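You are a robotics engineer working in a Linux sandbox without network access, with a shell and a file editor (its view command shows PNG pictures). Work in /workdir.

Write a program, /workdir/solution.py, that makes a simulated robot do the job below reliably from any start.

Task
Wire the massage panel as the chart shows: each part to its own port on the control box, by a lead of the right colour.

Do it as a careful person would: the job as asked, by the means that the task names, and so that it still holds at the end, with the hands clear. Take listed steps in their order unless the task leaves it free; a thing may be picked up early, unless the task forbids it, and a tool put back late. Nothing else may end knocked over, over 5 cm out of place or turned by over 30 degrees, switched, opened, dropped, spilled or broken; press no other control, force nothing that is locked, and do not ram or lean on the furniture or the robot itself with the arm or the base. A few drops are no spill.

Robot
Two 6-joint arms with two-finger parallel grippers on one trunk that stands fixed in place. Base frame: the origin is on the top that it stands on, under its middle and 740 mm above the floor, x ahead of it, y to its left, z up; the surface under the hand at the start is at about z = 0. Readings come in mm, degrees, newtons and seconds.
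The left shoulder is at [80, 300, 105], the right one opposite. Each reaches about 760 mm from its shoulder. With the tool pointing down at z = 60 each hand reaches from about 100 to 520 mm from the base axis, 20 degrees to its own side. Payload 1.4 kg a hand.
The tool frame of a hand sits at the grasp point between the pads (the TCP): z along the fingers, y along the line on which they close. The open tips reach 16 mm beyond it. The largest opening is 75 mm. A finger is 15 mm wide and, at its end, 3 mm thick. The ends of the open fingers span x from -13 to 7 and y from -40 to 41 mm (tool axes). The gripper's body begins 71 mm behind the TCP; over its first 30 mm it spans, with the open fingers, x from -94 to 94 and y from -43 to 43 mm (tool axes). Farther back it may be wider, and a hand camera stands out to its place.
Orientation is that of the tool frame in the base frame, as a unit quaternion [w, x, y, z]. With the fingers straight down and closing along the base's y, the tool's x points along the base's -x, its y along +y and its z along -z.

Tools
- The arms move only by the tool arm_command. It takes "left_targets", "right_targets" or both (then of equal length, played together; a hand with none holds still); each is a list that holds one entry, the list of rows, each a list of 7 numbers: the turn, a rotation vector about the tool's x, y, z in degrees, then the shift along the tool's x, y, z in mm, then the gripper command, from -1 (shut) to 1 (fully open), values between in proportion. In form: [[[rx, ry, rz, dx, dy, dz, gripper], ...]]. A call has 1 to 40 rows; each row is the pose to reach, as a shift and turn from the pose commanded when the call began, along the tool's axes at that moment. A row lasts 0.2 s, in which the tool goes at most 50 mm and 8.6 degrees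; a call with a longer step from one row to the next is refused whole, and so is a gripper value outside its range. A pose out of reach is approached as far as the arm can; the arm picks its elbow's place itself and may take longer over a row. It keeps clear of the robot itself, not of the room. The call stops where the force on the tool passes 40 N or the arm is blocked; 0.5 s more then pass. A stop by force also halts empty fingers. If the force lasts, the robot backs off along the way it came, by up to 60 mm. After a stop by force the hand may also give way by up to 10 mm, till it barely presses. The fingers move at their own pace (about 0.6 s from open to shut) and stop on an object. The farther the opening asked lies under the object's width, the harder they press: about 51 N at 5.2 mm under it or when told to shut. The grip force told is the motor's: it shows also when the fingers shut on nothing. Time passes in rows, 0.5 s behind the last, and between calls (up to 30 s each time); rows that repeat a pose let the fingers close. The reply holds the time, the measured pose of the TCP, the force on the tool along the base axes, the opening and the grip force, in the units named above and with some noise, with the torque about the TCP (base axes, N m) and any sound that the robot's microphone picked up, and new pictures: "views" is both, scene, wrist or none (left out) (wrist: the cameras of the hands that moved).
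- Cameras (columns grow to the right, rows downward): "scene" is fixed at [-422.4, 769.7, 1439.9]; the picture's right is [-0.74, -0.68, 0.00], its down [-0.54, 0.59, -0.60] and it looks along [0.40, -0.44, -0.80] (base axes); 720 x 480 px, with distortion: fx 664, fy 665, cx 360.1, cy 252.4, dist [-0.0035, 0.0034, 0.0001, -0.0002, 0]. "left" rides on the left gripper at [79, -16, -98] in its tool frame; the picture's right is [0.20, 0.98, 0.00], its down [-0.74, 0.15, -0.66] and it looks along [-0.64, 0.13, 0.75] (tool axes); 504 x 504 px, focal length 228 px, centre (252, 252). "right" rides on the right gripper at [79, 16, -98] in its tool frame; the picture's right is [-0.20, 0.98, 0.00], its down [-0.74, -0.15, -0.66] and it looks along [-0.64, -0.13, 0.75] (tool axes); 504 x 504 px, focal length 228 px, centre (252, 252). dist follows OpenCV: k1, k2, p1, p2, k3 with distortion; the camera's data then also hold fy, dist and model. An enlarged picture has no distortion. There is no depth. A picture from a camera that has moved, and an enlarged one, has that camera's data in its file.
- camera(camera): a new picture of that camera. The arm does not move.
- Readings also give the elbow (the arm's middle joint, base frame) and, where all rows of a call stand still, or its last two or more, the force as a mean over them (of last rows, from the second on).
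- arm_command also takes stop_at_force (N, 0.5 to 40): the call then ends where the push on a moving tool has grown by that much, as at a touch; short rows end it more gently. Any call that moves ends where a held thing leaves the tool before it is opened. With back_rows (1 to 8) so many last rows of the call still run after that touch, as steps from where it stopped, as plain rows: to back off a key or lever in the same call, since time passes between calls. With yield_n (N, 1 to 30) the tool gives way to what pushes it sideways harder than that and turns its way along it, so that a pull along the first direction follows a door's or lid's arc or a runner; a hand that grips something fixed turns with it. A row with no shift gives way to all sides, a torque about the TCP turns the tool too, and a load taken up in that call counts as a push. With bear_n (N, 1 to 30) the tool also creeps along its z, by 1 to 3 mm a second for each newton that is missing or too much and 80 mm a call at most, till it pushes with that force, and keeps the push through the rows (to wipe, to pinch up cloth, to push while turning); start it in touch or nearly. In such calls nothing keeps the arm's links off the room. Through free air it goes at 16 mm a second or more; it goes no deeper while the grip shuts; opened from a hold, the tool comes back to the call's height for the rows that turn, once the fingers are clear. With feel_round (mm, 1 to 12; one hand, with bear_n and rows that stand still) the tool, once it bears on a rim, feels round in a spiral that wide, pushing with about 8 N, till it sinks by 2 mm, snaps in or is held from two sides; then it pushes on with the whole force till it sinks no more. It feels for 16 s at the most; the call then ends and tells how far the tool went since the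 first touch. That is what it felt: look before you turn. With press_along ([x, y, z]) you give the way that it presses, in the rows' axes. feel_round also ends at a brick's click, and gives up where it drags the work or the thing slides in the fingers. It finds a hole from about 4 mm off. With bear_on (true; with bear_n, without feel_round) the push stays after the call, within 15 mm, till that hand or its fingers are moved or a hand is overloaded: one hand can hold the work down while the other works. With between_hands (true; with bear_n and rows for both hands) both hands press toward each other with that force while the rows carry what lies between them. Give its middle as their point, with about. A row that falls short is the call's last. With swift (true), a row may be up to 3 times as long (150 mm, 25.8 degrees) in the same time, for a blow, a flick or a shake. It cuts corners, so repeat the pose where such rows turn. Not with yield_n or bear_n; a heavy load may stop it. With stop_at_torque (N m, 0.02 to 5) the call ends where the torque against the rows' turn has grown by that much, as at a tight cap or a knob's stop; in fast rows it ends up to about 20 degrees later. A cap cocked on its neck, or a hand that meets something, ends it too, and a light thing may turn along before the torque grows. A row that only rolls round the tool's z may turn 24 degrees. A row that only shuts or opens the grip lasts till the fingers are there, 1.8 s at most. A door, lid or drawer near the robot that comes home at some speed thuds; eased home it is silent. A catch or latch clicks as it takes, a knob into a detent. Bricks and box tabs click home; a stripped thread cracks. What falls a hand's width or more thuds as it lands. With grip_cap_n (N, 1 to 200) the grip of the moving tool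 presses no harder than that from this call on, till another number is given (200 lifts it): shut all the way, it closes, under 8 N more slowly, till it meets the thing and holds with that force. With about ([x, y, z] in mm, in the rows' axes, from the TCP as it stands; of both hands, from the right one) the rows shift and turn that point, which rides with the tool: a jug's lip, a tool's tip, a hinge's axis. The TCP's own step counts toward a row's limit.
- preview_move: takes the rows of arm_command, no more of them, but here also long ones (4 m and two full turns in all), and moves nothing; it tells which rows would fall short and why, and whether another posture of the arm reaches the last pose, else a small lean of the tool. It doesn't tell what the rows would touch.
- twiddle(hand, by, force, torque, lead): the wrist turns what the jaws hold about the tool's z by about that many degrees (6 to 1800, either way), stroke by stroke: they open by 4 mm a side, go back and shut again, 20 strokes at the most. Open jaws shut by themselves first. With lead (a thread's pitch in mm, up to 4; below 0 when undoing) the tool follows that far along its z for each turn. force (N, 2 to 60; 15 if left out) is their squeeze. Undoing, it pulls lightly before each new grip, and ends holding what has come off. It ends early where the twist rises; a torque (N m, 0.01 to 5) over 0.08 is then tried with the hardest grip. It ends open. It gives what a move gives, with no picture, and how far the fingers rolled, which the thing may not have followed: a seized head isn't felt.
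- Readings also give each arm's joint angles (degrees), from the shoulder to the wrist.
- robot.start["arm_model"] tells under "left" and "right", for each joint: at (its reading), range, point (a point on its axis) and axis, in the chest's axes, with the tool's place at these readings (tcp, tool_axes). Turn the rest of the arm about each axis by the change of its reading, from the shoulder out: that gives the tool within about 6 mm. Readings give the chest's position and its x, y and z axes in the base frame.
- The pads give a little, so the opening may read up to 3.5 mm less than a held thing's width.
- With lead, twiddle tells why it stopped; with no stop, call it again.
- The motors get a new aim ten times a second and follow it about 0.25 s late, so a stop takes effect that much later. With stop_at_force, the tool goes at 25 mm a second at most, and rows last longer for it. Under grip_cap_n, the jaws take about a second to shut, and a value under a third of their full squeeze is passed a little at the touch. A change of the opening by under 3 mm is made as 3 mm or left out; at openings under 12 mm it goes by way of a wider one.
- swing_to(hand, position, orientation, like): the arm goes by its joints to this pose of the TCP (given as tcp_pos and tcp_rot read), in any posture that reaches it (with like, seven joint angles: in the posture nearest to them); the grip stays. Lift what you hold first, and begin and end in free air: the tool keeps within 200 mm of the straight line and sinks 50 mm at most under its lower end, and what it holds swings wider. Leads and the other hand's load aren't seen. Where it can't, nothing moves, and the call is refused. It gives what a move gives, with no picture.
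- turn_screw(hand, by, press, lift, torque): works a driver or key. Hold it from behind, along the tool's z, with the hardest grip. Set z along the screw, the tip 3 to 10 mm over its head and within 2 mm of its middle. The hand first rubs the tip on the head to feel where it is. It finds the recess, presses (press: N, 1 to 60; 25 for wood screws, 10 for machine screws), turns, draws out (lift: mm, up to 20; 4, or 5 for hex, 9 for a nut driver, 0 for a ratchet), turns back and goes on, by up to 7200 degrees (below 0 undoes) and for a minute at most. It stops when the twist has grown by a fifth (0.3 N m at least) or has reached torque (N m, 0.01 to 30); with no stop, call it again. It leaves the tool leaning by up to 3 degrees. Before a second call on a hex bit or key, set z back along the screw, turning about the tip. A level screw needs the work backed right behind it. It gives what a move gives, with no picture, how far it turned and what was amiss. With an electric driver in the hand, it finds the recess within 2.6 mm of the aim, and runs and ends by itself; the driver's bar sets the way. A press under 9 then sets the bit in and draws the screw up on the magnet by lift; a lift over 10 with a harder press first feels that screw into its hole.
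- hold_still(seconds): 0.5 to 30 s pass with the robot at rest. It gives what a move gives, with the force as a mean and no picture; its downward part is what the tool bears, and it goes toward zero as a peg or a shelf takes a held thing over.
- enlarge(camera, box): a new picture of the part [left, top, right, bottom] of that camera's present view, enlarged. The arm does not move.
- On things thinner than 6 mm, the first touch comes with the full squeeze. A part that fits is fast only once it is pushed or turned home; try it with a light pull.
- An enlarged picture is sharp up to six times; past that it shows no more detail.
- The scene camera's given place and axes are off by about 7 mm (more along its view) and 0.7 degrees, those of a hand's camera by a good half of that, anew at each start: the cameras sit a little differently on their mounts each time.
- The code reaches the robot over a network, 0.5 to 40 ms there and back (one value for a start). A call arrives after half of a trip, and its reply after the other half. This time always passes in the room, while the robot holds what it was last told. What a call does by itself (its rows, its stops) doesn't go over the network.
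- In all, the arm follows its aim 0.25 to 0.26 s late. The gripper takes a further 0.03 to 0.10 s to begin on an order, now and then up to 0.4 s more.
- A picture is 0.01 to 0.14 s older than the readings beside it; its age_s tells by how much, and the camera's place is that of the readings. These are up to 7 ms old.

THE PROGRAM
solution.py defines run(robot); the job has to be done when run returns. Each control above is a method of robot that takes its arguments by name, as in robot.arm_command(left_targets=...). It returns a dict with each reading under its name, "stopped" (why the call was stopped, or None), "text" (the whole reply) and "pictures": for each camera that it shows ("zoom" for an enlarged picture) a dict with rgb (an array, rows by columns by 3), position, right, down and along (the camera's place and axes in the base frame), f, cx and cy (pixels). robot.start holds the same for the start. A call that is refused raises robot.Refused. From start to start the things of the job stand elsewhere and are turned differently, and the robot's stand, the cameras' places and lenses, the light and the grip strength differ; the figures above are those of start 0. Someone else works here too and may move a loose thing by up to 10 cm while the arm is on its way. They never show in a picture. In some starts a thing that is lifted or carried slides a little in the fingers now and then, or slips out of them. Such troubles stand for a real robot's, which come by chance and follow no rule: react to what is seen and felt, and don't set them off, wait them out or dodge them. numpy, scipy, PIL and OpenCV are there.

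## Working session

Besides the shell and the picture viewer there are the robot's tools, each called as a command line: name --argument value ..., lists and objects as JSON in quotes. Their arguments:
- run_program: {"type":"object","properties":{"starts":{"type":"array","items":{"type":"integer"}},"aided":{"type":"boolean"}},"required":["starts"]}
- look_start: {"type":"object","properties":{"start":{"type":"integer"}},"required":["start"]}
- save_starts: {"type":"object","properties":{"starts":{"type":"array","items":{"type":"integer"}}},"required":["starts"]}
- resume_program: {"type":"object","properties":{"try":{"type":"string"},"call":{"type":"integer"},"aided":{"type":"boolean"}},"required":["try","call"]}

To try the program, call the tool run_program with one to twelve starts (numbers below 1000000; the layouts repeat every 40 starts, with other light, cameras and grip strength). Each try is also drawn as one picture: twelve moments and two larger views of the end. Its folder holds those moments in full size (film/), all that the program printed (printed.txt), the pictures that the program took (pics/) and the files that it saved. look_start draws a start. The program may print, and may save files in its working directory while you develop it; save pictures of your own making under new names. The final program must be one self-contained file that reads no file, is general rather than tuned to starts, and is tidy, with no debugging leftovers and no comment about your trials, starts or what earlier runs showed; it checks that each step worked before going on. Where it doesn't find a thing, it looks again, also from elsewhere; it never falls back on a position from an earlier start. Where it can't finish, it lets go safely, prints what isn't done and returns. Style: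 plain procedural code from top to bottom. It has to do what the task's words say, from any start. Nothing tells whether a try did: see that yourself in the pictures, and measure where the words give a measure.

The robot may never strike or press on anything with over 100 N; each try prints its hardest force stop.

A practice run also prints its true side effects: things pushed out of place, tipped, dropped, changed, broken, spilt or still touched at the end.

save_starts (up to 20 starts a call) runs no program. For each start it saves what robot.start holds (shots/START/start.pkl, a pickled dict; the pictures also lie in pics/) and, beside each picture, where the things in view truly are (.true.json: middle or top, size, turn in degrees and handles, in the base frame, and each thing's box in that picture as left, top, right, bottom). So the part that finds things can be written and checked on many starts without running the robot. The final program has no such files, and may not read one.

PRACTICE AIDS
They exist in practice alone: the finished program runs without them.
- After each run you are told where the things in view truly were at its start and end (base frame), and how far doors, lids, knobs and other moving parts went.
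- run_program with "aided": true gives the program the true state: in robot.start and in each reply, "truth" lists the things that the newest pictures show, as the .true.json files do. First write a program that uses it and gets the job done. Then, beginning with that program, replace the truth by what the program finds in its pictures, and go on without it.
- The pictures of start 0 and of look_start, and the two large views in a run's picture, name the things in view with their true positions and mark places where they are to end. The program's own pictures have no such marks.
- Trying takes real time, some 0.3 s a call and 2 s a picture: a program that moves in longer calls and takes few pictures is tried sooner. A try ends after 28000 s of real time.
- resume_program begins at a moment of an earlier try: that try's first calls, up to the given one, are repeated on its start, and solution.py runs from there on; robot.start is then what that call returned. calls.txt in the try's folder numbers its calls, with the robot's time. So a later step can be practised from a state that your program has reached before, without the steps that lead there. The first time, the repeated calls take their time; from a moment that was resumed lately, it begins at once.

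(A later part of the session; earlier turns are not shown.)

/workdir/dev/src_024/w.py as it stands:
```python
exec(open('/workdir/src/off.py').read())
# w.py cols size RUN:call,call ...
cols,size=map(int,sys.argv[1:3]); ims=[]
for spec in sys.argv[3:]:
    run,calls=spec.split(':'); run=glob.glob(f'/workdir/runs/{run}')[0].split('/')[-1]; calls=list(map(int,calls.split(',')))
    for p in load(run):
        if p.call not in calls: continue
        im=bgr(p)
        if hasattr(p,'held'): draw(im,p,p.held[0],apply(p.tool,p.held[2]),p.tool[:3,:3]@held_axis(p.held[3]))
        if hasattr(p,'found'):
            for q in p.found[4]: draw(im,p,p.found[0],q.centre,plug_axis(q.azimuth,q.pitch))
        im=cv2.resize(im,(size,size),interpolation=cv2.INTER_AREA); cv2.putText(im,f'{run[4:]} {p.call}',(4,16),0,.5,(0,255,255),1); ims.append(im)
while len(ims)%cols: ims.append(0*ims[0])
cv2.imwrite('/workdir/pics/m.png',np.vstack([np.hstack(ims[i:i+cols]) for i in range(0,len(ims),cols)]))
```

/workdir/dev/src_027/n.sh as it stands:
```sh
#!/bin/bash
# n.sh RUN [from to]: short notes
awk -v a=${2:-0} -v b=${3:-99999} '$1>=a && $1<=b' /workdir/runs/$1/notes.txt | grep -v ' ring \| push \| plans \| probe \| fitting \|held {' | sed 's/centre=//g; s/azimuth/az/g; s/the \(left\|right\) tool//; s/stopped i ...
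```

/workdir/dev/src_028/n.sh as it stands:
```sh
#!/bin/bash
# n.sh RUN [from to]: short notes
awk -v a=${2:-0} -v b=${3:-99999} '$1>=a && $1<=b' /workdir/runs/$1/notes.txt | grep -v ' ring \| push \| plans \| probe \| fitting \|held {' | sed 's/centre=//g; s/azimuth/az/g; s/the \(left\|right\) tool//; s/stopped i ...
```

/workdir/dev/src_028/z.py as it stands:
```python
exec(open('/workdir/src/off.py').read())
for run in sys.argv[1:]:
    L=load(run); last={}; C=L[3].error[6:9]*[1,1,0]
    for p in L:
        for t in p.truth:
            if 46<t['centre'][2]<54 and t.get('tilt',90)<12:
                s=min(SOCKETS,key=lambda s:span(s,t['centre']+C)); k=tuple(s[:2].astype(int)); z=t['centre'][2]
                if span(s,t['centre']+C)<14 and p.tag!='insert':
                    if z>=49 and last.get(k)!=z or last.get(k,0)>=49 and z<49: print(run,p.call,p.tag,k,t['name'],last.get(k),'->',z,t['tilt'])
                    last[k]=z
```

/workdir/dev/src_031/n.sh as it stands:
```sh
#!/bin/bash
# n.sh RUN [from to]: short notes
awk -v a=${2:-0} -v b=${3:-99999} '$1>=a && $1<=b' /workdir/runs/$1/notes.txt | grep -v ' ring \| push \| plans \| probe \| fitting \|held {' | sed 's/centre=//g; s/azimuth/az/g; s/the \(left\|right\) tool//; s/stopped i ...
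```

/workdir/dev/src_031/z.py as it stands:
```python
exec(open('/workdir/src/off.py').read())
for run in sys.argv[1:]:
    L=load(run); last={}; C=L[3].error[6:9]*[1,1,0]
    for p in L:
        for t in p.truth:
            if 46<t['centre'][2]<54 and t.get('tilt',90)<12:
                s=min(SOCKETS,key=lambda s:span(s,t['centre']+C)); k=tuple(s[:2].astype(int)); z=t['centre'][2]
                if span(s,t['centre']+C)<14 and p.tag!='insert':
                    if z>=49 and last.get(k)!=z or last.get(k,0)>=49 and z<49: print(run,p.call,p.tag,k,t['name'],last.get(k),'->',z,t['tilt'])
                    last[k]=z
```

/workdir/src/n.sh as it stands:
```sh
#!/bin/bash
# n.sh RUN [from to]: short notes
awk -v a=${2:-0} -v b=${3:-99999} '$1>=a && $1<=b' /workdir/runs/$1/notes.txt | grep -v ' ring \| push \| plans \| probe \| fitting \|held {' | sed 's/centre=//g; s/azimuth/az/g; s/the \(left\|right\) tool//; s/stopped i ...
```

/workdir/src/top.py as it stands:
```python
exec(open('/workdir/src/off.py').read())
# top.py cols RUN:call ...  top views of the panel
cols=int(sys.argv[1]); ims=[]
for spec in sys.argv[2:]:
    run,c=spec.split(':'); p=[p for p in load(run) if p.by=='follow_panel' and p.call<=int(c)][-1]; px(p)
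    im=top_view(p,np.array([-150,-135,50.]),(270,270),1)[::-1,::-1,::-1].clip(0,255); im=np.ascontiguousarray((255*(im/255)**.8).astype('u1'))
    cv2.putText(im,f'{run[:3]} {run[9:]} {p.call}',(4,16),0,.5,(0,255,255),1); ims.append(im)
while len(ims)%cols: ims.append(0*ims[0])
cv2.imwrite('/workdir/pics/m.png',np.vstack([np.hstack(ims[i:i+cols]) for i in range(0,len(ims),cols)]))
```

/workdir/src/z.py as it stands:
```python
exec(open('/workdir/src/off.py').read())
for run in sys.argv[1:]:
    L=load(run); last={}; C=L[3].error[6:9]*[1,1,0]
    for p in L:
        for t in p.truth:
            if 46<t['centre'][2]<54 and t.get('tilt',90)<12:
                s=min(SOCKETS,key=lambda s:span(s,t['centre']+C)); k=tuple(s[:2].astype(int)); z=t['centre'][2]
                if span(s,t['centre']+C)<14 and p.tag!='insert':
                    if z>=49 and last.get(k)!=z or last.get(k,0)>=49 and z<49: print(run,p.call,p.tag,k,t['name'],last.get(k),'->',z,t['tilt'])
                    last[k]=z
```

run_program --starts '[23,63,103,143,183,223,19,59,99,139,179,219]' --aided true

```text
start 23: the program ran to its end; ended at 333 s after 235 calls; force stops 0; side effects: none; picture: runs/034_start23/film.png
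truly, at the start (base frame, mm): grey lead middle [356.0, 606.0, 3.0]; grey plug middle [212.0, 606.0, 6.0], turned -90.0 degrees; grey plug middle [500.0, 606.0, 6.0], turned -90.0 degrees; grey lead middle [356.0, 166.0, 3.0]; grey plug middle [212.0, 166.0, 6.0], turned -90.0 degrees; grey plug middle [500.0, 166.0, 6.0], turned -90.0 degrees; grey lead middle [297.0, 705.0, 3.0]; grey plug middle [154.0, 722.0, 6.0], turned -97.0 degrees; grey plug middle [439.0, 688.0, 6.0], turned -97.0 degrees; grey lead middle [266.0, 58.0, 3.0]; grey plug middle [123.0, 62.0, 6.0], turned -92.0 degrees; grey plug middle [410.0, 54.0, 6.0], turned -92.0 degrees; red lead middle [344.0, 652.0, 3.0]; red plug middle [200.0, 650.0, 6.0], turned -89.0 degrees; red plug middle [488.0, 653.0, 6.0], turned -89.0 degrees; blue lead middle [347.0, 111.0, 3.0]
truly, at the end (base frame, mm): grey lead middle [356.0, 606.0, 3.0]; grey plug middle [212.0, 606.0, 6.0], turned -90.0 degrees; grey plug middle [500.0, 606.0, 6.0], turned -90.0 degrees; grey lead middle [356.0, 167.0, 3.0]; grey plug middle [212.0, 166.0, 6.0], turned -90.0 degrees; grey plug middle [500.0, 167.0, 6.0], turned -91.0 degrees; grey lead middle [297.0, 705.0, 3.0]; grey plug middle [154.0, 722.0, 6.0], turned -97.0 degrees; grey plug middle [439.0, 688.0, 6.0], turned -97.0 degrees; grey lead middle [266.0, 58.0, 3.0]; grey plug middle [410.0, 54.0, 6.0], turned -92.0 degrees; red lead middle [344.0, 652.0, 3.0]; red plug middle [200.0, 650.0, 6.0], turned -89.0 degrees; red plug middle [488.0, 653.0, 6.0], turned -89.0 degrees; blue lead middle [344.0, 383.0, 95.0]; blue plug middle [356.0, 386.0, 45.0], turned -89.0 degrees
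enough

start 63: the program ran to its end; ended at 355 s after 253 calls; force stops 0; side effects: none; picture: runs/034_start63/film.png
truly, at the start (base frame, mm): grey lead middle [356.0, 606.0, 3.0]; grey plug middle [212.0, 606.0, 6.0], turned -90.0 degrees; grey plug middle [500.0, 606.0, 6.0], turned -90.0 degrees; grey lead middle [356.0, 166.0, 3.0]; grey plug middle [212.0, 166.0, 6.0], turned -90.0 degrees; grey plug middle [500.0, 166.0, 6.0], turned -90.0 degrees; grey lead middle [297.0, 705.0, 3.0]; grey plug middle [154.0, 722.0, 6.0], turned -97.0 degrees; grey plug middle [439.0, 688.0, 6.0], turned -97.0 degrees; grey lead middle [266.0, 58.0, 3.0]; grey plug middle [123.0, 62.0, 6.0], turned -92.0 degrees; grey plug middle [410.0, 54.0, 6.0], turned -92.0 degrees; red lead middle [344.0, 652.0, 3.0]; red plug middle [200.0, 650.0, 6.0], turned -89.0 degrees; red plug middle [488.0, 653.0, 6.0], turned -89.0 degrees; blue lead middle [347.0, 111.0, 3.0]
truly, at the end (base frame, mm): grey lead middle [356.0, 606.0, 3.0]; grey plug middle [212.0, 606.0, 6.0], turned -90.0 degrees; grey plug middle [500.0, 606.0, 6.0], turned -90.0 degrees; grey lead middle [356.0, 167.0, 3.0]; grey plug middle [212.0, 166.0, 6.0], turned -90.0 degrees; grey plug middle [500.0, 167.0, 6.0], turned -91.0 degrees; grey lead middle [297.0, 705.0, 3.0]; grey plug middle [154.0, 722.0, 6.0], turned -97.0 degrees; grey plug middle [439.0, 688.0, 6.0], turned -97.0 degrees; grey lead middle [266.0, 58.0, 3.0]; grey plug middle [410.0, 54.0, 6.0], turned -92.0 degrees; red lead middle [344.0, 652.0, 3.0]; red plug middle [200.0, 650.0, 6.0], turned -89.0 degrees; red plug middle [488.0, 653.0, 6.0], turned -89.0 degrees; blue lead middle [319.0, 425.0, 66.0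]; blue plug middle [356.0, 386.0, 45.0], turned 34.0 degrees
enough

start 103: the program ran to its end; ended at 336 s after 242 calls; force stops 0; side effects: none; picture: runs/034_start103/film.png
truly, at the start (base frame, mm): grey lead middle [356.0, 606.0, 3.0]; grey plug middle [212.0, 606.0, 6.0], turned -90.0 degrees; grey plug middle [500.0, 606.0, 6.0], turned -90.0 degrees; grey lead middle [356.0, 166.0, 3.0]; grey plug middle [212.0, 166.0, 6.0], turned -90.0 degrees; grey plug middle [500.0, 166.0, 6.0], turned -90.0 degrees; grey lead middle [297.0, 705.0, 3.0]; grey plug middle [154.0, 722.0, 6.0], turned -97.0 degrees; grey lead middle [266.0, 58.0, 3.0]; grey plug middle [123.0, 62.0, 6.0], turned -92.0 degrees; grey plug middle [410.0, 54.0, 6.0], turned -92.0 degrees; red lead middle [344.0, 652.0, 3.0]; red plug middle [200.0, 650.0, 6.0], turned -89.0 degrees; red plug middle [488.0, 653.0, 6.0], turned -89.0 degrees; blue lead middle [347.0, 111.0, 3.0]; blue plug middle [201.0, 109.0, 6.0], turned -89.0 degrees
truly, at the end (base frame, mm): grey lead middle [356.0, 606.0, 3.0]; grey plug middle [500.0, 606.0, 6.0], turned -90.0 degrees; grey lead middle [356.0, 167.0, 3.0]; grey plug middle [212.0, 166.0, 6.0], turned -90.0 degrees; grey plug middle [500.0, 167.0, 6.0], turned -91.0 degrees; grey lead middle [297.0, 705.0, 3.0]; grey plug middle [439.0, 688.0, 6.0], turned -97.0 degrees; grey lead middle [266.0, 58.0, 3.0]; grey plug middle [123.0, 62.0, 6.0], turned -92.0 degrees; grey plug middle [410.0, 54.0, 6.0], turned -92.0 degrees; red lead middle [344.0, 652.0, 3.0]; red plug middle [488.0, 653.0, 6.0], turned -89.0 degrees; blue lead middle [345.0, 382.0, 95.0]; blue plug middle [356.0, 386.0, 45.0], turned -90.0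 degrees; blue plug middle [280.0, 427.0, 45.0], turned 63.0 degrees; yellow lead middle [354.0, 379.0, 81.0]
enough

start 143: the program ran to its end; ended at 621 s after 459 calls; force stops 0; side effects: none; picture: runs/034_start143/film.png
truly, at the start (base frame, mm): grey lead middle [356.0, 606.0, 3.0]; grey plug middle [212.0, 606.0, 6.0], turned -90.0 degrees; grey plug middle [500.0, 606.0, 6.0], turned -90.0 degrees; grey lead middle [356.0, 166.0, 3.0]; grey plug middle [212.0, 166.0, 6.0], turned -90.0 degrees; grey plug middle [500.0, 166.0, 6.0], turned -90.0 degrees; grey lead middle [297.0, 705.0, 3.0]; grey plug middle [154.0, 722.0, 6.0], turned -97.0 degrees; grey plug middle [439.0, 688.0, 6.0], turned -97.0 degrees; grey lead middle [266.0, 58.0, 3.0]; grey plug middle [123.0, 62.0, 6.0], turned -92.0 degrees; grey plug middle [410.0, 54.0, 6.0], turned -92.0 degrees; red lead middle [344.0, 652.0, 3.0]; red plug middle [200.0, 650.0, 6.0], turned -89.0 degrees; red plug middle [488.0, 653.0, 6.0], turned -89.0 degrees; blue lead middle [347.0, 111.0, 3.0]
truly, at the end (base frame, mm): grey lead middle [356.0, 606.0, 3.0]; grey plug middle [212.0, 606.0, 6.0], turned -90.0 degrees; grey plug middle [500.0, 606.0, 6.0], turned -90.0 degrees; grey lead middle [356.0, 166.0, 3.0]; grey plug middle [212.0, 166.0, 6.0], turned -90.0 degrees; grey plug middle [500.0, 166.0, 6.0], turned -90.0 degrees; grey lead middle [297.0, 705.0, 3.0]; grey plug middle [154.0, 722.0, 6.0], turned -97.0 degrees; grey plug middle [439.0, 688.0, 6.0], turned -97.0 degrees; grey lead middle [266.0, 58.0, 3.0]; grey plug middle [410.0, 54.0, 6.0], turned -92.0 degrees; red lead middle [344.0, 652.0, 3.0]; red plug middle [200.0, 650.0, 6.0], turned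 -89.0 degrees; red plug middle [488.0, 653.0, 6.0], turned -89.0 degrees; blue lead middle [347.0, 111.0, 3.0]; blue plug middle [201.0, 109.0, 6.0], turned -89.0 degrees
BATT: the plug can't be taken where it was seen.
BATT: the free end can't be had.
BATT: the free end can't be had.
enough

start 183: the program ran to its end; ended at 354 s after 257 calls; force stops 0; side effects: none; picture: runs/034_start183/film.png
truly, at the start (base frame, mm): grey lead middle [356.0, 606.0, 3.0]; grey plug middle [212.0, 606.0, 6.0], turned -90.0 degrees; grey plug middle [500.0, 606.0, 6.0], turned -90.0 degrees; grey lead middle [356.0, 166.0, 3.0]; grey plug middle [212.0, 166.0, 6.0], turned -90.0 degrees; grey plug middle [500.0, 166.0, 6.0], turned -90.0 degrees; grey lead middle [297.0, 705.0, 3.0]; grey plug middle [154.0, 722.0, 6.0], turned -97.0 degrees; grey plug middle [439.0, 688.0, 6.0], turned -97.0 degrees; grey lead middle [266.0, 58.0, 3.0]; grey plug middle [123.0, 62.0, 6.0], turned -92.0 degrees; grey plug middle [410.0, 54.0, 6.0], turned -92.0 degrees; red lead middle [344.0, 652.0, 3.0]; red plug middle [200.0, 650.0, 6.0], turned -89.0 degrees; red plug middle [488.0, 653.0, 6.0], turned -89.0 degrees; blue lead middle [347.0, 111.0, 3.0]
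truly, at the end (base frame, mm): grey lead middle [356.0, 606.0, 3.0]; grey plug middle [212.0, 606.0, 6.0], turned -90.0 degrees; grey plug middle [500.0, 606.0, 6.0], turned -90.0 degrees; grey lead middle [356.0, 167.0, 3.0]; grey plug middle [212.0, 166.0, 6.0], turned -90.0 degrees; grey plug middle [500.0, 167.0, 6.0], turned -91.0 degrees; grey lead middle [297.0, 705.0, 3.0]; grey plug middle [154.0, 722.0, 6.0], turned -97.0 degrees; grey plug middle [439.0, 688.0, 6.0], turned -97.0 degrees; grey lead middle [266.0, 58.0, 3.0]; grey plug middle [410.0, 54.0, 6.0], turned -92.0 degrees; red lead middle [344.0, 652.0, 3.0]; red plug middle [200.0, 650.0, 6.0], turned -89.0 degrees; red plug middle [488.0, 653.0, 6.0], turned -89.0 degrees; blue lead middle [346.0, 390.0, 90.0]; blue plug middle [356.0, 386.0, 45.0], turned -45.0 degrees
enough

start 223: the program ran to its end; ended at 195 s after 123 calls; force stops 0; side effects: none; picture: runs/034_start223/film.png
truly, at the start (base frame, mm): grey lead middle [356.0, 606.0, 3.0]; grey plug middle [212.0, 606.0, 6.0], turned -90.0 degrees; grey plug middle [500.0, 606.0, 6.0], turned -90.0 degrees; grey lead middle [356.0, 166.0, 3.0]; grey plug middle [212.0, 166.0, 6.0], turned -90.0 degrees; grey plug middle [500.0, 166.0, 6.0], turned -90.0 degrees; grey lead middle [297.0, 705.0, 3.0]; grey plug middle [154.0, 722.0, 6.0], turned -97.0 degrees; grey plug middle [439.0, 688.0, 6.0], turned -97.0 degrees; grey lead middle [266.0, 58.0, 3.0]; grey plug middle [410.0, 54.0, 6.0], turned -92.0 degrees; red lead middle [344.0, 652.0, 3.0]; red plug middle [200.0, 650.0, 6.0], turned -89.0 degrees; red plug middle [488.0, 653.0, 6.0], turned -89.0 degrees; blue lead middle [347.0, 111.0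, 3.0]; blue plug middle [201.0, 109.0, 6.0], turned -89.0 degrees
truly, at the end (base frame, mm): grey lead middle [356.0, 606.0, 3.0]; grey plug middle [212.0, 606.0, 6.0], turned -90.0 degrees; grey plug middle [500.0, 606.0, 6.0], turned -90.0 degrees; grey lead middle [356.0, 166.0, 3.0]; grey plug middle [212.0, 166.0, 6.0], turned -90.0 degrees; grey plug middle [500.0, 166.0, 6.0], turned -90.0 degrees; grey lead middle [297.0, 705.0, 3.0]; grey plug middle [154.0, 722.0, 6.0], turned -97.0 degrees; grey plug middle [439.0, 688.0, 6.0], turned -97.0 degrees; grey lead middle [266.0, 58.0, 3.0]; grey plug middle [123.0, 62.0, 6.0], turned -92.0 degrees; grey plug middle [410.0, 54.0, 6.0], turned -92.0 degrees; red lead middle [344.0, 652.0, 3.0]; red plug middle [200.0, 650.0, 6.0], turned -89.0 degrees; red plug middle [488.0, 653.0, 6.0], turned -89.0 degrees; blue lead middle [347.0, 111.0, 3.0]
BATT: the plug can't be taken where it was seen.
BATT: the plug can't be taken where it was seen.
BATT: the plug can't be taken where it was seen.
enough

start 19: the program ran to its end; ended at 336 s after 235 calls; force stops 0; side effects: none; picture: runs/034_start19/film.png
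truly, at the start (base frame, mm): grey lead middle [356.0, 606.0, 3.0]; grey plug middle [212.0, 606.0, 6.0], turned -90.0 degrees; grey plug middle [500.0, 606.0, 6.0], turned -90.0 degrees; grey lead middle [364.0, 164.0, 3.0]; grey plug middle [221.0, 159.0, 6.0], turned -88.0 degrees; grey plug middle [508.0, 168.0, 6.0], turned -88.0 degrees; grey lead middle [379.0, 676.0, 3.0]; grey plug middle [236.0, 688.0, 6.0], turned -95.0 degrees; grey plug middle [522.0, 663.0, 6.0], turned -95.0 degrees; grey lead middle [434.0, 70.0, 3.0]; grey plug middle [293.0, 41.0, 6.0], turned -79.0 degrees; grey plug middle [575.0, 98.0, 6.0], turned -79.0 degrees; red lead middle [356.0, 645.0, 3.0]; red plug middle [212.0, 644.0, 6.0], turned -90.0 degrees; red plug middle [500.0, 644.0, 6.0], turned -90.0 degrees; blue lead middle [343.0, 97.0, 3.0]
truly, at the end (base frame, mm): grey lead middle [356.0, 606.0, 3.0]; grey plug middle [212.0, 606.0, 6.0], turned -90.0 degrees; grey plug middle [500.0, 606.0, 6.0], turned -90.0 degrees; grey lead middle [364.0, 164.0, 3.0]; grey plug middle [221.0, 159.0, 6.0], turned -88.0 degrees; grey plug middle [508.0, 168.0, 6.0], turned -89.0 degrees; grey lead middle [379.0, 676.0, 3.0]; grey plug middle [236.0, 688.0, 6.0], turned -95.0 degrees; grey plug middle [522.0, 663.0, 6.0], turned -95.0 degrees; grey lead middle [434.0, 69.0, 3.0]; grey plug middle [293.0, 42.0, 6.0], turned -79.0 degrees; grey plug middle [575.0, 97.0, 6.0], turned -77.0 degrees; red lead middle [356.0, 645.0, 3.0]; red plug middle [212.0, 644.0, 6.0], turned -90.0 degrees; red plug middle [500.0, 644.0, 6.0], turned -90.0 degrees; blue lead middle [315.0, 413.0, 61.0]
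enough

start 59: the program ran to its end; ended at 328 s after 235 calls; force stops 0; side effects: none; picture: runs/034_start59/film.png
truly, at the start (base frame, mm): grey lead middle [356.0, 606.0, 3.0]; grey plug middle [212.0, 606.0, 6.0], turned -90.0 degrees; grey plug middle [500.0, 606.0, 6.0], turned -90.0 degrees; grey lead middle [364.0, 164.0, 3.0]; grey plug middle [221.0, 159.0, 6.0], turned -88.0 degrees; grey plug middle [508.0, 168.0, 6.0], turned -88.0 degrees; grey lead middle [379.0, 676.0, 3.0]; grey plug middle [236.0, 688.0, 6.0], turned -95.0 degrees; grey plug middle [522.0, 663.0, 6.0], turned -95.0 degrees; grey lead middle [434.0, 70.0, 3.0]; grey plug middle [293.0, 41.0, 6.0], turned -79.0 degrees; grey plug middle [575.0, 98.0, 6.0], turned -79.0 degrees; red lead middle [356.0, 645.0, 3.0]; red plug middle [212.0, 644.0, 6.0], turned -90.0 degrees; red plug middle [500.0, 644.0, 6.0], turned -90.0 degrees; blue lead middle [343.0, 97.0, 3.0]
truly, at the end (base frame, mm): grey lead middle [356.0, 606.0, 3.0]; grey plug middle [212.0, 606.0, 6.0], turned -90.0 degrees; grey plug middle [500.0, 606.0, 6.0], turned -90.0 degrees; grey lead middle [364.0, 164.0, 3.0]; grey plug middle [220.0, 159.0, 6.0], turned -88.0 degrees; grey plug middle [508.0, 168.0, 6.0], turned -89.0 degrees; grey lead middle [379.0, 676.0, 3.0]; grey plug middle [236.0, 688.0, 6.0], turned -95.0 degrees; grey plug middle [522.0, 663.0, 6.0], turned -95.0 degrees; grey lead middle [434.0, 70.0, 3.0]; grey plug middle [293.0, 41.0, 6.0], turned -79.0 degrees; grey plug middle [575.0, 98.0, 6.0], turned -79.0 degrees; red lead middle [356.0, 645.0, 3.0]; red plug middle [212.0, 644.0, 6.0], turned -90.0 degrees; red plug middle [500.0, 644.0, 6.0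], turned -90.0 degrees; blue lead middle [346.0, 389.0, 89.0]
enough

start 99: the program ran to its end; ended at 335 s after 235 calls; force stops 0; side effects: none; picture: runs/034_start99/film.png
truly, at the start (base frame, mm): grey lead middle [356.0, 606.0, 3.0]; grey plug middle [212.0, 606.0, 6.0], turned -90.0 degrees; grey plug middle [500.0, 606.0, 6.0], turned -90.0 degrees; grey lead middle [364.0, 164.0, 3.0]; grey plug middle [221.0, 159.0, 6.0], turned -88.0 degrees; grey plug middle [508.0, 168.0, 6.0], turned -88.0 degrees; grey lead middle [379.0, 676.0, 3.0]; grey plug middle [236.0, 688.0, 6.0], turned -95.0 degrees; grey plug middle [522.0, 663.0, 6.0], turned -95.0 degrees; grey lead middle [434.0, 70.0, 3.0]; grey plug middle [293.0, 41.0, 6.0], turned -79.0 degrees; grey plug middle [575.0, 98.0, 6.0], turned -79.0 degrees; red lead middle [356.0, 645.0, 3.0]; red plug middle [212.0, 644.0, 6.0], turned -90.0 degrees; red plug middle [500.0, 644.0, 6.0], turned -90.0 degrees; blue lead middle [343.0, 97.0, 3.0]
truly, at the end (base frame, mm): grey lead middle [356.0, 606.0, 3.0]; grey plug middle [212.0, 606.0, 6.0], turned -90.0 degrees; grey plug middle [500.0, 606.0, 6.0], turned -90.0 degrees; grey lead middle [364.0, 164.0, 3.0]; grey plug middle [220.0, 159.0, 6.0], turned -88.0 degrees; grey plug middle [508.0, 168.0, 6.0], turned -89.0 degrees; grey lead middle [379.0, 676.0, 3.0]; grey plug middle [236.0, 688.0, 6.0], turned -95.0 degrees; grey plug middle [522.0, 663.0, 6.0], turned -95.0 degrees; grey lead middle [434.0, 70.0, 3.0]; grey plug middle [293.0, 41.0, 6.0], turned -79.0 degrees; grey plug middle [575.0, 98.0, 6.0], turned -79.0 degrees; red lead middle [356.0, 645.0, 3.0]; red plug middle [212.0, 644.0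, 6.0], turned -90.0 degrees; red plug middle [500.0, 644.0, 6.0], turned -90.0 degrees; blue lead middle [345.0, 380.0, 92.0]
enough

start 139: the program ran to its end; ended at 369 s after 237 calls; force stops 0; side effects: none; picture: runs/034_start139/film.png
truly, at the start (base frame, mm): grey lead middle [356.0, 606.0, 3.0]; grey plug middle [212.0, 606.0, 6.0], turned -90.0 degrees; grey plug middle [500.0, 606.0, 6.0], turned -90.0 degrees; grey lead middle [364.0, 164.0, 3.0]; grey plug middle [221.0, 159.0, 6.0], turned -88.0 degrees; grey plug middle [508.0, 168.0, 6.0], turned -88.0 degrees; grey lead middle [379.0, 676.0, 3.0]; grey plug middle [236.0, 688.0, 6.0], turned -95.0 degrees; grey plug middle [522.0, 663.0, 6.0], turned -95.0 degrees; grey lead middle [434.0, 70.0, 3.0]; grey plug middle [293.0, 41.0, 6.0], turned -79.0 degrees; grey plug middle [575.0, 98.0, 6.0], turned -79.0 degrees; red lead middle [356.0, 645.0, 3.0]; red plug middle [212.0, 644.0, 6.0], turned -90.0 degrees; red plug middle [500.0, 644.0, 6.0], turned -90.0 degrees; blue lead middle [343.0, 97.0, 3.0]
truly, at the end (base frame, mm): grey lead middle [356.0, 606.0, 3.0]; grey plug middle [212.0, 606.0, 6.0], turned -90.0 degrees; grey plug middle [500.0, 606.0, 6.0], turned -90.0 degrees; grey lead middle [364.0, 164.0, 3.0]; grey plug middle [221.0, 159.0, 6.0], turned -88.0 degrees; grey plug middle [508.0, 168.0, 6.0], turned -89.0 degrees; grey lead middle [379.0, 676.0, 3.0]; grey plug middle [236.0, 688.0, 6.0], turned -95.0 degrees; grey plug middle [522.0, 663.0, 6.0], turned -95.0 degrees; grey lead middle [434.0, 69.0, 3.0]; grey plug middle [293.0, 42.0, 6.0], turned -79.0 degrees; grey plug middle [575.0, 97.0, 6.0], turned -77.0 degrees; red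 lead middle [356.0, 645.0, 3.0]; red plug middle [212.0, 644.0, 6.0], turned -90.0 degrees; red plug middle [500.0, 644.0, 6.0], turned -90.0 degrees; blue lead middle [325.0, 368.0, 86.0]
enough

start 179: the program ran to its end; ended at 361 s after 237 calls; force stops 0; side effects: none; picture: runs/034_start179/film.png
truly, at the start (base frame, mm): grey lead middle [356.0, 606.0, 3.0]; grey plug middle [212.0, 606.0, 6.0], turned -90.0 degrees; grey plug middle [500.0, 606.0, 6.0], turned -90.0 degrees; grey lead middle [364.0, 164.0, 3.0]; grey plug middle [221.0, 159.0, 6.0], turned -88.0 degrees; grey plug middle [508.0, 168.0, 6.0], turned -88.0 degrees; grey lead middle [379.0, 676.0, 3.0]; grey plug middle [236.0, 688.0, 6.0], turned -95.0 degrees; grey plug middle [522.0, 663.0, 6.0], turned -95.0 degrees; grey lead middle [434.0, 70.0, 3.0]; grey plug middle [293.0, 41.0, 6.0], turned -79.0 degrees; grey plug middle [575.0, 98.0, 6.0], turned -79.0 degrees; red lead middle [356.0, 645.0, 3.0]; red plug middle [212.0, 644.0, 6.0], turned -90.0 degrees; red plug middle [500.0, 644.0, 6.0], turned -90.0 degrees; blue lead middle [343.0, 97.0, 3.0]
truly, at the end (base frame, mm): grey lead middle [356.0, 606.0, 3.0]; grey plug middle [212.0, 606.0, 6.0], turned -90.0 degrees; grey plug middle [500.0, 606.0, 6.0], turned -90.0 degrees; grey lead middle [364.0, 164.0, 3.0]; grey plug middle [221.0, 159.0, 6.0], turned -88.0 degrees; grey plug middle [508.0, 168.0, 6.0], turned -89.0 degrees; grey lead middle [379.0, 676.0, 3.0]; grey plug middle [236.0, 688.0, 6.0], turned -95.0 degrees; grey plug middle [522.0, 663.0, 6.0], turned -95.0 degrees; grey lead middle [434.0, 70.0, 3.0]; grey plug middle [293.0, 41.0, 6.0], turned -79.0 degrees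; grey plug middle [575.0, 98.0, 6.0], turned -79.0 degrees; red lead middle [356.0, 645.0, 3.0]; red plug middle [212.0, 644.0, 6.0], turned -90.0 degrees; red plug middle [500.0, 644.0, 6.0], turned -90.0 degrees; blue lead middle [324.0, 368.0, 86.0]
enough

start 219: the program ran to its end; ended at 406 s after 292 calls; force stops 0; side effects: none; picture: runs/034_start219/film.png
truly, at the start (base frame, mm): grey lead middle [356.0, 606.0, 3.0]; grey plug middle [212.0, 606.0, 6.0], turned -90.0 degrees; grey plug middle [500.0, 606.0, 6.0], turned -90.0 degrees; grey lead middle [364.0, 164.0, 3.0]; grey plug middle [221.0, 159.0, 6.0], turned -88.0 degrees; grey plug middle [508.0, 168.0, 6.0], turned -88.0 degrees; grey lead middle [379.0, 676.0, 3.0]; grey plug middle [236.0, 688.0, 6.0], turned -95.0 degrees; grey plug middle [522.0, 663.0, 6.0], turned -95.0 degrees; grey lead middle [434.0, 70.0, 3.0]; grey plug middle [293.0, 41.0, 6.0], turned -79.0 degrees; grey plug middle [575.0, 98.0, 6.0], turned -79.0 degrees; red lead middle [356.0, 645.0, 3.0]; red plug middle [212.0, 644.0, 6.0], turned -90.0 degrees; red plug middle [500.0, 644.0, 6.0], turned -90.0 degrees; blue lead middle [343.0, 97.0, 3.0]
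truly, at the end (base frame, mm): grey lead middle [356.0, 606.0, 3.0]; grey plug middle [212.0, 606.0, 6.0], turned -90.0 degrees; grey plug middle [500.0, 606.0, 6.0], turned -90.0 degrees; grey lead middle [364.0, 164.0, 3.0]; grey plug middle [220.0, 159.0, 6.0], turned -88.0 degrees; grey plug middle [508.0, 169.0, 6.0], turned -90.0 degrees; grey lead middle [379.0, 676.0, 3.0]; grey plug middle [236.0, 688.0, 6.0], turned -95.0 degrees; grey plug middle [522.0, 663.0, 6.0], turned -95.0 degrees; grey lead middle [434.0, 69.0, 3.0]; grey plug middle [293.0, 41.0, 6.0], turned -79.0 degrees; grey plug middle [575.0, 97.0, 6.0], turned -77.0 degrees; red lead middle [356.0, 645.0, 3.0]; red plug middle [212.0, 644.0, 6.0], turned -90.0 degrees; red plug middle [500.0, 644.0, 6.0], turned -90.0 degrees; blue lead middle [345.0, 380.0, 92.0]
enough
```

```bash
cd /workdir/src; L=$(for d in ../runs/034_*; do echo "$(grep -h VARIANT $d/notes.txt | cut -d' ' -f3) $(basename $d)"; done | sort); echo "$L"; python3 top.py 6 $(for r in $(echo "$L" | cut -d' ' -f2); do c=$(awk '/===== HAND 0/{print $1; exit}' ../runs/$r/notes.txt); echo $r:${c:-9999}; done; for r in $(echo "$L" | cut -d' ' -f2); do echo $r:9999; done); for s in 143 223; do ./n.sh 034_start$s | grep -v 'hop\|gap\|rim\|feel\|eased' | tail -n +2 | cut -c1-170 | head -40; done
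```

```text
0 034_start139
0 034_start179
1 034_start143
1 034_start223
2 034_start19
2 034_start63
3 034_start103
3 034_start99
4 034_start219
4 034_start23
5 034_start183
5 034_start59
32 panel (-0.0 -0.0) 0.00 0.66
32 ===== BATT 0 t 52.7
34  look left (-170.0 -145.0 6.0) [{(-187.4 -132.6 5.9) az=276.4 pitch=0.99 roll=0 fit=0.94}]
35   short [n: row 14 (row 14: the arm would meet the robot's body; short by 26.0 mm and 7.0 degrees)] travel
36   short [n: row 1 (row 1: the arm would meet the robot's body; short by 28.0 mm and 7.0 degrees)] glide
37   short [n: row 1 (row 1: the arm would meet the robot's body; short by 26.0 mm and 7.0 degrees)] move
38   short [n: row 1 (row 1: the arm would meet the robot's body; short by 24.0 mm and 7.0 degrees)] move
39   short [n: row 1 (row 1: the arm would meet the robot's body; short by 24.0 mm and 7.0 degrees)] move
40   short [n: row 1 (row 1: the arm would meet the robot's body; short by 23.0 mm and 8.0 degrees)] move
41   short [n: row 1 (row 1: the arm would meet the robot's body; short by 18.0 mm and 7.0 degrees)] move
42   short [n: row 1 (row 1: the arm would meet the robot's body; short by 17.0 mm and 8.0 degrees)] move
43   short [n: row 1 (row 1: the arm would meet the robot's body; short by 13.0 mm and 8.0 degrees)] move
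44   short [n: row 1 (row 1: the arm would meet the robot's body; short by 11.0 mm and 8.0 degrees)] move
56 wall [(-80.0 -122.0 36.0) 270]
89 [heard: snap]
93 ===== BATT 1 t 132.8
97  look left (-10.0 -179.0 15.0) [{(-9.8 -178.1 17.2) az=258.3 pitch=-9.5 roll=0 fit=0.79}]
97 free {(-9.8 -178.1 17.2) az=258.3 pitch=-9.5 roll=0 fit=0.79} left {wall=[(-74.0 -122.8 36.0) 255] az=-135.0 tilt=17 cost=26.1}
99 TROUBLE the plug can't be taken where it was seen
105 panel (-0.2 0.1) 0.08 0.66
105 ===== BATT 1 t 157.2
107  look left (-10.0 -179.0 15.0) [{(-9.2 -181.1 17.1) az=249.9 pitch=-12.2 roll=0 fit=0.67}]
109  look left (-10.0 -179.0 15.0) []
111  look left (-10.0 -179.0 15.0) []
114  look left (-16.0 -93.7 15.0) [{(-1.0 -182.9 20.8) az=347.1 pitch=52.8 roll=0 fit=0.55}]
116  look left (80.2 -40.4 15.0) []
118  look left (-118.5 -54.3 15.0) []
120  look left (93.8 88.9 15.0) []
122  look left (-150.0 71.9 15.0) [{(-118.9 -40.7 47.6) az=287.9 pitch=26.9 roll=0 fit=0.56}]
124  look left (-34.0 165.7 15.0) []
124 free None None None
132 [heard: pop]
136   short [n: row 16 (row 16: joint 4 at its end (1 is at the shoulder); short by 15.0 mm and 2.0 degrees)] carry
137   short [n: row 1 (row 1: joint 4 at its end (1 is at the shoulder); short by 10.0 mm and 1.0 degrees)] glide
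138   short [n: row 3 (row 3: the arm would meet the robot's body; short by 18.0 mm and 2.0 degrees)] move
139   short [n: row 1 (row 1: the arm would meet the robot's body; short by 15.0 mm and 2.0 degrees)] move
140   short [n: row 1 (row 1: the arm would meet the robot's body; short by 15.0 mm and 2.0 degrees)] move
141   short [n: row 1 (row 1: the arm would meet the robot's body; short by 14.0 mm and 3.0 degrees)] move
142   short [n: row 1 (row 1: the arm would meet the robot's body; short by 15.0 mm and 4.0 degrees)] move
143   short [n: row 1 (row 1: the arm would meet the robot's body; short by 16.0 mm and 5.0 degrees)] move
32 panel (-0.0 -0.0) 0.00 0.68
32 ===== BATT 0 t 53.4
34  look left (-170.0 -145.0 6.0) [{(-188.1 -131.7 6.1) az=275.9 pitch=3.6 roll=0 fit=0.91}]
35   short [n: row 14 (row 14: the arm would meet the robot's body; short by 29.0 mm and 7.0 degrees)] travel
36   short [n: row 1 (row 1: the arm would meet the robot's body; short by 28.0 mm and 7.0 degrees)] glide
37   short [n: row 1 (row 1: the arm would meet the robot's body; short by 27.0 mm and 6.0 degrees)] move
38   short [n: row 1 (row 1: the arm would meet the robot's body; short by 24.0 mm and 6.0 degrees)] move
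39   short [n: row 1 (row 1: the arm would meet the robot's body; short by 23.0 mm and 7.0 degrees)] move
40   short [n: row 1 (row 1: the arm would meet the robot's body; short by 23.0 mm and 7.0 degrees)] move
41   short [n: row 1 (row 1: the arm would meet the robot's body; short by 18.0 mm and 7.0 degrees)] move
42   short [n: row 1 (row 1: the arm would meet the robot's body; short by 17.0 mm and 8.0 degrees)] move
43   short [n: row 1 (row 1: the arm would meet the robot's body; short by 14.0 mm and 8.0 degrees)] move
44   short [n: row 1 (row 1: the arm would meet the robot's body; short by 12.0 mm and 8.0 degrees)] move
54 wall [(-80.0 -122.0 36.0) 270]
87 [heard: snap]
91 ===== BATT 1 t 130.5
95  look left (-10.0 -179.0 15.0) [{(-6.7 -176.9 16.4) az=260.3 pitch=-4.3 roll=0 fit=0.86}]
95 free {(-6.7 -176.9 16.4) az=260.3 pitch=-4.3 roll=0 fit=0.86} left {wall=[(-74.0 -122.8 36.0) 255] az=-135.0 tilt=17 cost=26.1}
97 TROUBLE the plug can't be taken where it was seen
103 panel (-0.0 1.3) 0.26 0.67
103 ===== BATT 1 t 154.9
105  look left (-10.0 -179.0 15.0) [{(-5.9 -180.2 16.9) az=250.2 pitch=-8.5 roll=0 fit=0.73}]
105 free {(-5.9 -180.2 16.9) az=250.2 pitch=-8.5 roll=0 fit=0.73} left {wall=[(-74.0 -122.8 36.0) 255] az=-135.0 tilt=17 cost=26.1}
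107 TROUBLE the plug can't be taken where it was seen
113 panel (-0.0 1.2) 0.23 0.67
113 ===== BATT 1 t 174.9
115  look left (-10.0 -179.0 15.0) [{(-5.9 -179.5 16.9) az=250.7 pitch=-7.3 roll=0 fit=0.74}]
115 free {(-5.9 -179.5 16.9) az=250.7 pitch=-7.3 roll=0 fit=0.74} left {wall=[(-74.0 -122.8 36.0) 255] az=-135.0 tilt=17 cost=26.1}
117 TROUBLE the plug can't be taken where it was seen
123 panel (-0.4 0.9) 0.20 0.67
123 ===== BATT 1 t 194.9
```

View /workdir/pics/m.png

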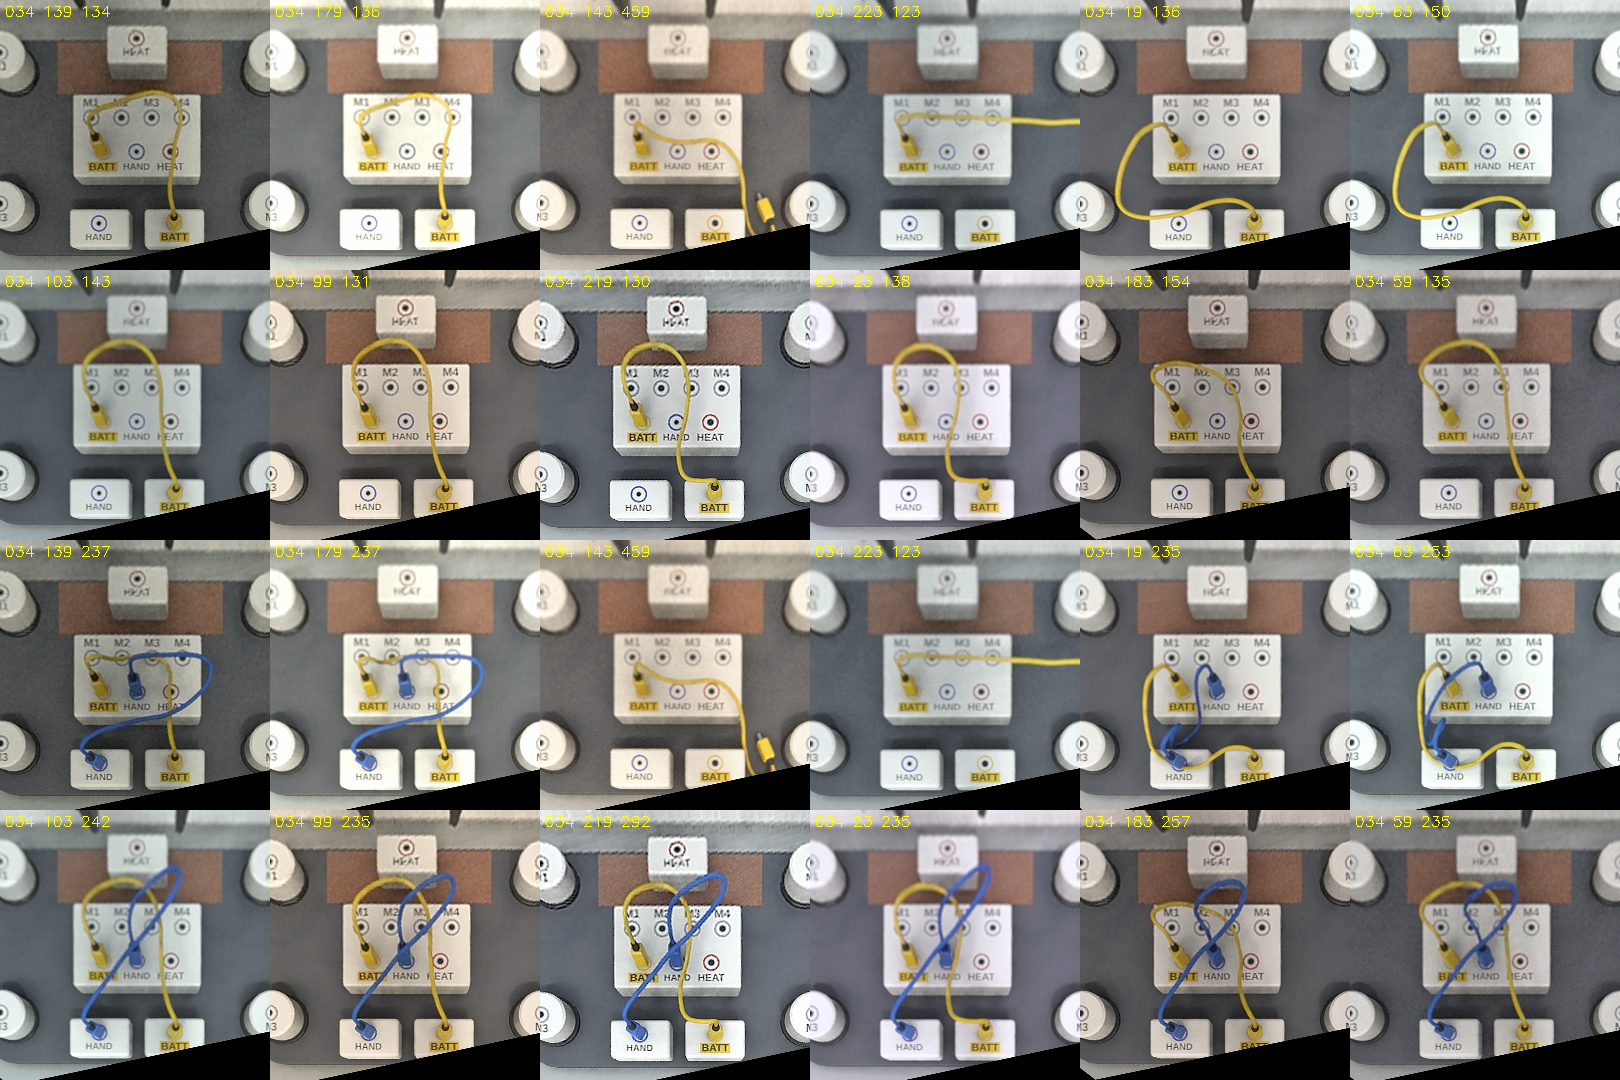

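```bash
cd /workdir/src; for s in 19 63; do ./n.sh 034_start$s | grep -v ' gap\|rim\|short' | cut -c1-170 | tail -n +3; done; grep -n ' pick ' ../runs/034_start223/notes.txt ../runs/034_start143/notes.txt | cut -c1-200; python3 z.py 034_start19 034_start63
```

```text
32 ===== BATT 0 t 53.5
34  look left (-170.0 -145.0 6.0) [{(-155.9 -152.9 5.8) az=271.4 pitch=1.7 roll=0 fit=0.96}]
47 wall [(-80.0 -122.0 36.0) 270]
75   hop 0 aim (-4.3 6.1 -3.5) tip (-3.9 7.5 1.0) miss (5.2 -8.5) [1.30 -1.10 15.9]
78   hop 1 aim (0.9 -2.4 -3.5) tip (2.4 -1.4 -1.4) miss (-1.6 0.2) [1.9 0.10 7.3]
79 [heard: snap]
79   feel (-2.0 0.7 -9.0) [0.30 -2.5 24.1] True
80   eased (-0.6 1.1 -6.3) [1.6 -0.40 8.1]
83 ===== BATT 1 t 123.8
87  look left (-177.0 188.0 15.0) [{(-199.4 186.1 5.7) az=134.6 pitch=0.02 roll=0 fit=1.01}]
87 free {(-199.4 186.1 5.7) az=134.6 pitch=0.02 roll=0 fit=1.01} left {wall=[(-74.0 -122.8 36.0) 255] az=-135.0 tilt=17 cost=31.1}
122   hop 0 aim (5.3 5.3 -5.7) tip (5.7 4.7 -1.2) miss (-5.7 -5.0) [-1.6 -1.40 14.8]
125   hop 1 aim (-0.3 0.3 -5.7) tip (0.8 0.1 -2.5) miss (-1.0 -0.4) [-2.6 -2.0 13.6]
128   hop 2 aim (-1.2 0.0 -5.7) tip (-0.2 0.1 -4.1) miss (1.1 0.5) [-1.00 -0.70 5.7]
129 [heard: snap]
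129   feel (-2.0 0.9 -9.8) [-5.6 -2.6 27.5] True
130   eased (-0.4 0.6 -6.1) [-1.8 0.50 0.20]
136 panel (-0.6 1.1) 0.15 0.67
136 ===== HAND 0 t 197.7
138  look left (-170.0 -290.0 6.0) [{(-178.5 -321.5 6.1) az=194.6 pitch=2.9 roll=0 fit=0.96}]
148 wall [(-57.0 -145.0 36.0) 180]
175   hop 0 aim (-4.3 6.1 -4.0) tip (-3.6 6.6 0.5) miss (4.0 -7.0) [2.6 -1.10 13.6]
178   hop 1 aim (-0.3 -0.8 -4.0) tip (-0.3 -0.7 -2.8) miss (-1.1 0.8) [0.30 0.00 3.3]
179 [heard: snap]
179   feel (-1.6 1.3 -13.3) [2.3 -2.1 25.1] True
180   eased (-0.3 1.5 -9.6) [1.00 -0.70 5.7]
183 ===== HAND 1 t 268.1
187  look left (-177.0 152.0 15.0) [{(-193.3 162.8 5.6) az=140.3 pitch=0.35 roll=0 fit=1.04}]
187 free {(-193.3 162.8 5.6) az=140.3 pitch=0.35 roll=0 fit=1.04} left {wall=[(-68.5 125.1 36.0) 120] az=152.2 tilt=17 cost=32.3}
224   hop 0 aim (6.6 -3.5 -5.2) tip (5.9 -4.4 -0.7) miss (-6.4 4.6) [-2.1 0.40 16.0]
227   hop 1 aim (0.3 1.1 -5.2) tip (-0.2 1.1 -4.0) miss (1.2 -0.8) [0.20 -0.60 3.4]
228 [heard: snap]
228   feel (-1.3 -2.3 -14.2) [-5.8 0.10 26.7] True
229   eased (0.5 -0.3 -8.9) [-1.6 -0.80 1.30]
235 panel (-0.4 0.4) 0.04 0.68
235 ===== M1 0 t 335.6
32 ===== BATT 0 t 52.6
34  look left (-170.0 -145.0 6.0) [{(-187.1 -133.5 6.2) az=276.6 pitch=4.0 roll=0 fit=0.94}]
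55 wall [(-80.0 -122.0 36.0) 270]
83   hop 0 aim (-4.3 6.1 -3.2) tip (-3.1 7.0 1.3) miss (4.1 -8.1) [1.30 -0.90 13.7]
86   hop 1 aim (-0.2 -2.0 -3.2) tip (0.9 -2.2 -1.2) miss (-0.3 0.8) [1.20 0.20 4.8]
87 [heard: snap]
87   feel (-2.1 0.1 -10.2) [1.5 -2.4 25.8] True
88   eased (0.1 0.5 -6.6) [-0.80 -0.70 5.6]
91 ===== BATT 1 t 129.1
95  look left (-177.0 188.0 15.0) [{(-197.0 186.1 5.6) az=132.5 pitch=0.11 roll=0 fit=1.02}]
95 free {(-197.0 186.1 5.6) az=132.5 pitch=0.11 roll=0 fit=1.02} left {wall=[(-74.0 -122.8 36.0) 255] az=-135.0 tilt=17 cost=31.1}
134   hop 0 aim (5.3 5.3 -4.8) tip (4.8 3.4 -0.3) miss (-5.6 -4.3) [-3.0 -0.70 16.7]
137   hop 1 aim (-0.3 1.0 -4.8) tip (0.7 -1.6 -1.1) miss (-1.0 0.7) [-0.90 -0.30 11.9]
140   hop 2 aim (-1.1 1.6 -4.8) tip (-0.3 -1.3 -2.4) miss (0.5 0.6) [-1.5 -1.30 5.2]
141 [heard: snap]
141   feel (-1.2 0.5 -10.0) [-4.1 -2.5 26.1] True
142   eased (0.2 1.2 -6.4) [-2.1 -1.40 4.6]
148 panel (-0.5 1.9) 0.26 0.70
150 panel (0.3 0.3) 0.01 0.69
150 ===== HAND 0 t 208.6
152  look left (-170.8 -291.1 6.0) [{(-179.4 -279.7 9.5) az=185.9 pitch=20.3 roll=0 fit=0.91}]
163 wall [(-57.0 -145.0 36.0) 180]
191   hop 0 aim (-4.3 6.1 -3.2) tip (-2.9 6.6 1.3) miss (4.4 -10.3) [1.30 -0.50 17.7]
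194   hop 1 aim (0.1 -4.2 -3.2) tip (1.6 -4.3 -1.9) miss (-1.4 1.4) [0.10 1.20 3.6]
195 [heard: snap]
195   feel (-2.0 0.4 -12.4) [1.6 -1.00 24.4] True
196   eased (-0.2 1.0 -9.6) [-1.40 -1.40 5.5]
199 ===== HAND 1 t 279.4
203  look left (-177.0 152.0 15.0) [{(-166.3 139.1 15.5) az=160.6 pitch=41.9 roll=0 fit=0.93}]
205  side {(-166.3 139.1 15.5) az=160.6 pitch=41.9 roll=0 fit=0.93} {(-162.2 141.8 7.8) az=168.5 pitch=8.2 roll=0 fit=0.92}
205 free {(-162.2 141.8 7.8) az=168.5 pitch=8.2 roll=0 fit=0.92} left {wall=[(-68.5 125.1 36.0) 120] az=152.2 tilt=17 cost=42.3}
241   hop 0 aim (6.6 -3.5 -5.8) tip (6.3 -3.6 -1.3) miss (-4.7 2.5) [-2.1 -0.60 10.4]
244   hop 1 aim (1.9 -1.0 -5.8) tip (2.5 -0.3 -4.8) miss (1.1 -0.6) [0.30 0.90 4.2]
245   feel (-1.1 -2.3 -11.0) [-3.9 -0.80 26.2] False
246 [heard: snap]
246   feel (1.4 -3.6 -16.1) [-6.7 -0.20 28.2] True
247   eased (3.4 -1.8 -10.9) [-2.6 -1.20 4.7]
253 panel (0.4 -0.6) -0.14 0.68
253 ===== M1 0 t 355.0
../runs/034_start223/notes.txt:16:46 pick {centre=(-187.2 -131.0 5.1) azimuth=273.6 pitch=-0.36 roll=0 fit=1.05} {cost=30.0 point=(-187.7 -124.1 5.0) azimuth=263.6 tilt=-25 gap=28.0 back=7}
../runs/034_start223/notes.txt:48:97 pick {centre=(-7.5 -180.6 20.4) azimuth=281.9 pitch=52.3 roll=0 fit=0.17} {cost=0.34 point=(-8.4 -176.4 26.0) azimuth=281.9 tilt=-10 gap=28.0 back=7}
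../runs/034_start223/notes.txt:54:107 pick {centre=(-7.4 -182.7 20.6) azimuth=267.3 pitch=52.4 roll=0 fit=0.15} {cost=0.41 point=(-7.2 -178.4 26.2) azimuth=267.3 tilt=-10 gap=28.0 back=7}
../runs/034_start223/notes.txt:60:117 pick {centre=(-8.1 -183.0 18.9) azimuth=272.5 pitch=53.3 roll=0 fit=0.14} {cost=1.34 point=(-8.3 -178.8 24.5) azimuth=272.5 tilt=-10 gap=28.0 back=7}
../runs/034_start143/notes.txt:16:46 pick {centre=(-187.7 -131.1 5.5) azimuth=273.8 pitch=-1.36 roll=0 fit=1.04} {cost=30.0 point=(-188.2 -124.1 5.4) azimuth=263.8 tilt=-25 gap=28.0 back=7}
../runs/034_start143/notes.txt:48:99 pick {centre=(-9.7 -183.0 20.3) azimuth=279.5 pitch=51.3 roll=0 fit=0.09} {cost=0.73 point=(-10.4 -178.7 25.8) azimuth=279.5 tilt=-10 gap=28.0 back=7}
../runs/034_start143/notes.txt:181:259 pick {centre=(-237.0 98.8 5.6) azimuth=19.7 pitch=-0.11 roll=0 fit=1.03} {cost=0.00 point=(-243.6 96.4 5.6) azimuth=19.7 tilt=-15 gap=28.0 back=7}
../runs/034_start143/notes.txt:274:400 pick {centre=(-305.8 90.9 6.3) azimuth=355.0 pitch=1.24 roll=0 fit=1.03} {cost=0.00 point=(-312.8 91.6 6.5) azimuth=355.0 tilt=-15 gap=28.0 back=7}
```

```bash
cd /workdir/src; python3 w.py 4 400 034_start223:95,97,107 034_start143:99 034_start19:224,227 034_start63:241,244
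```

```text
(no output)
```

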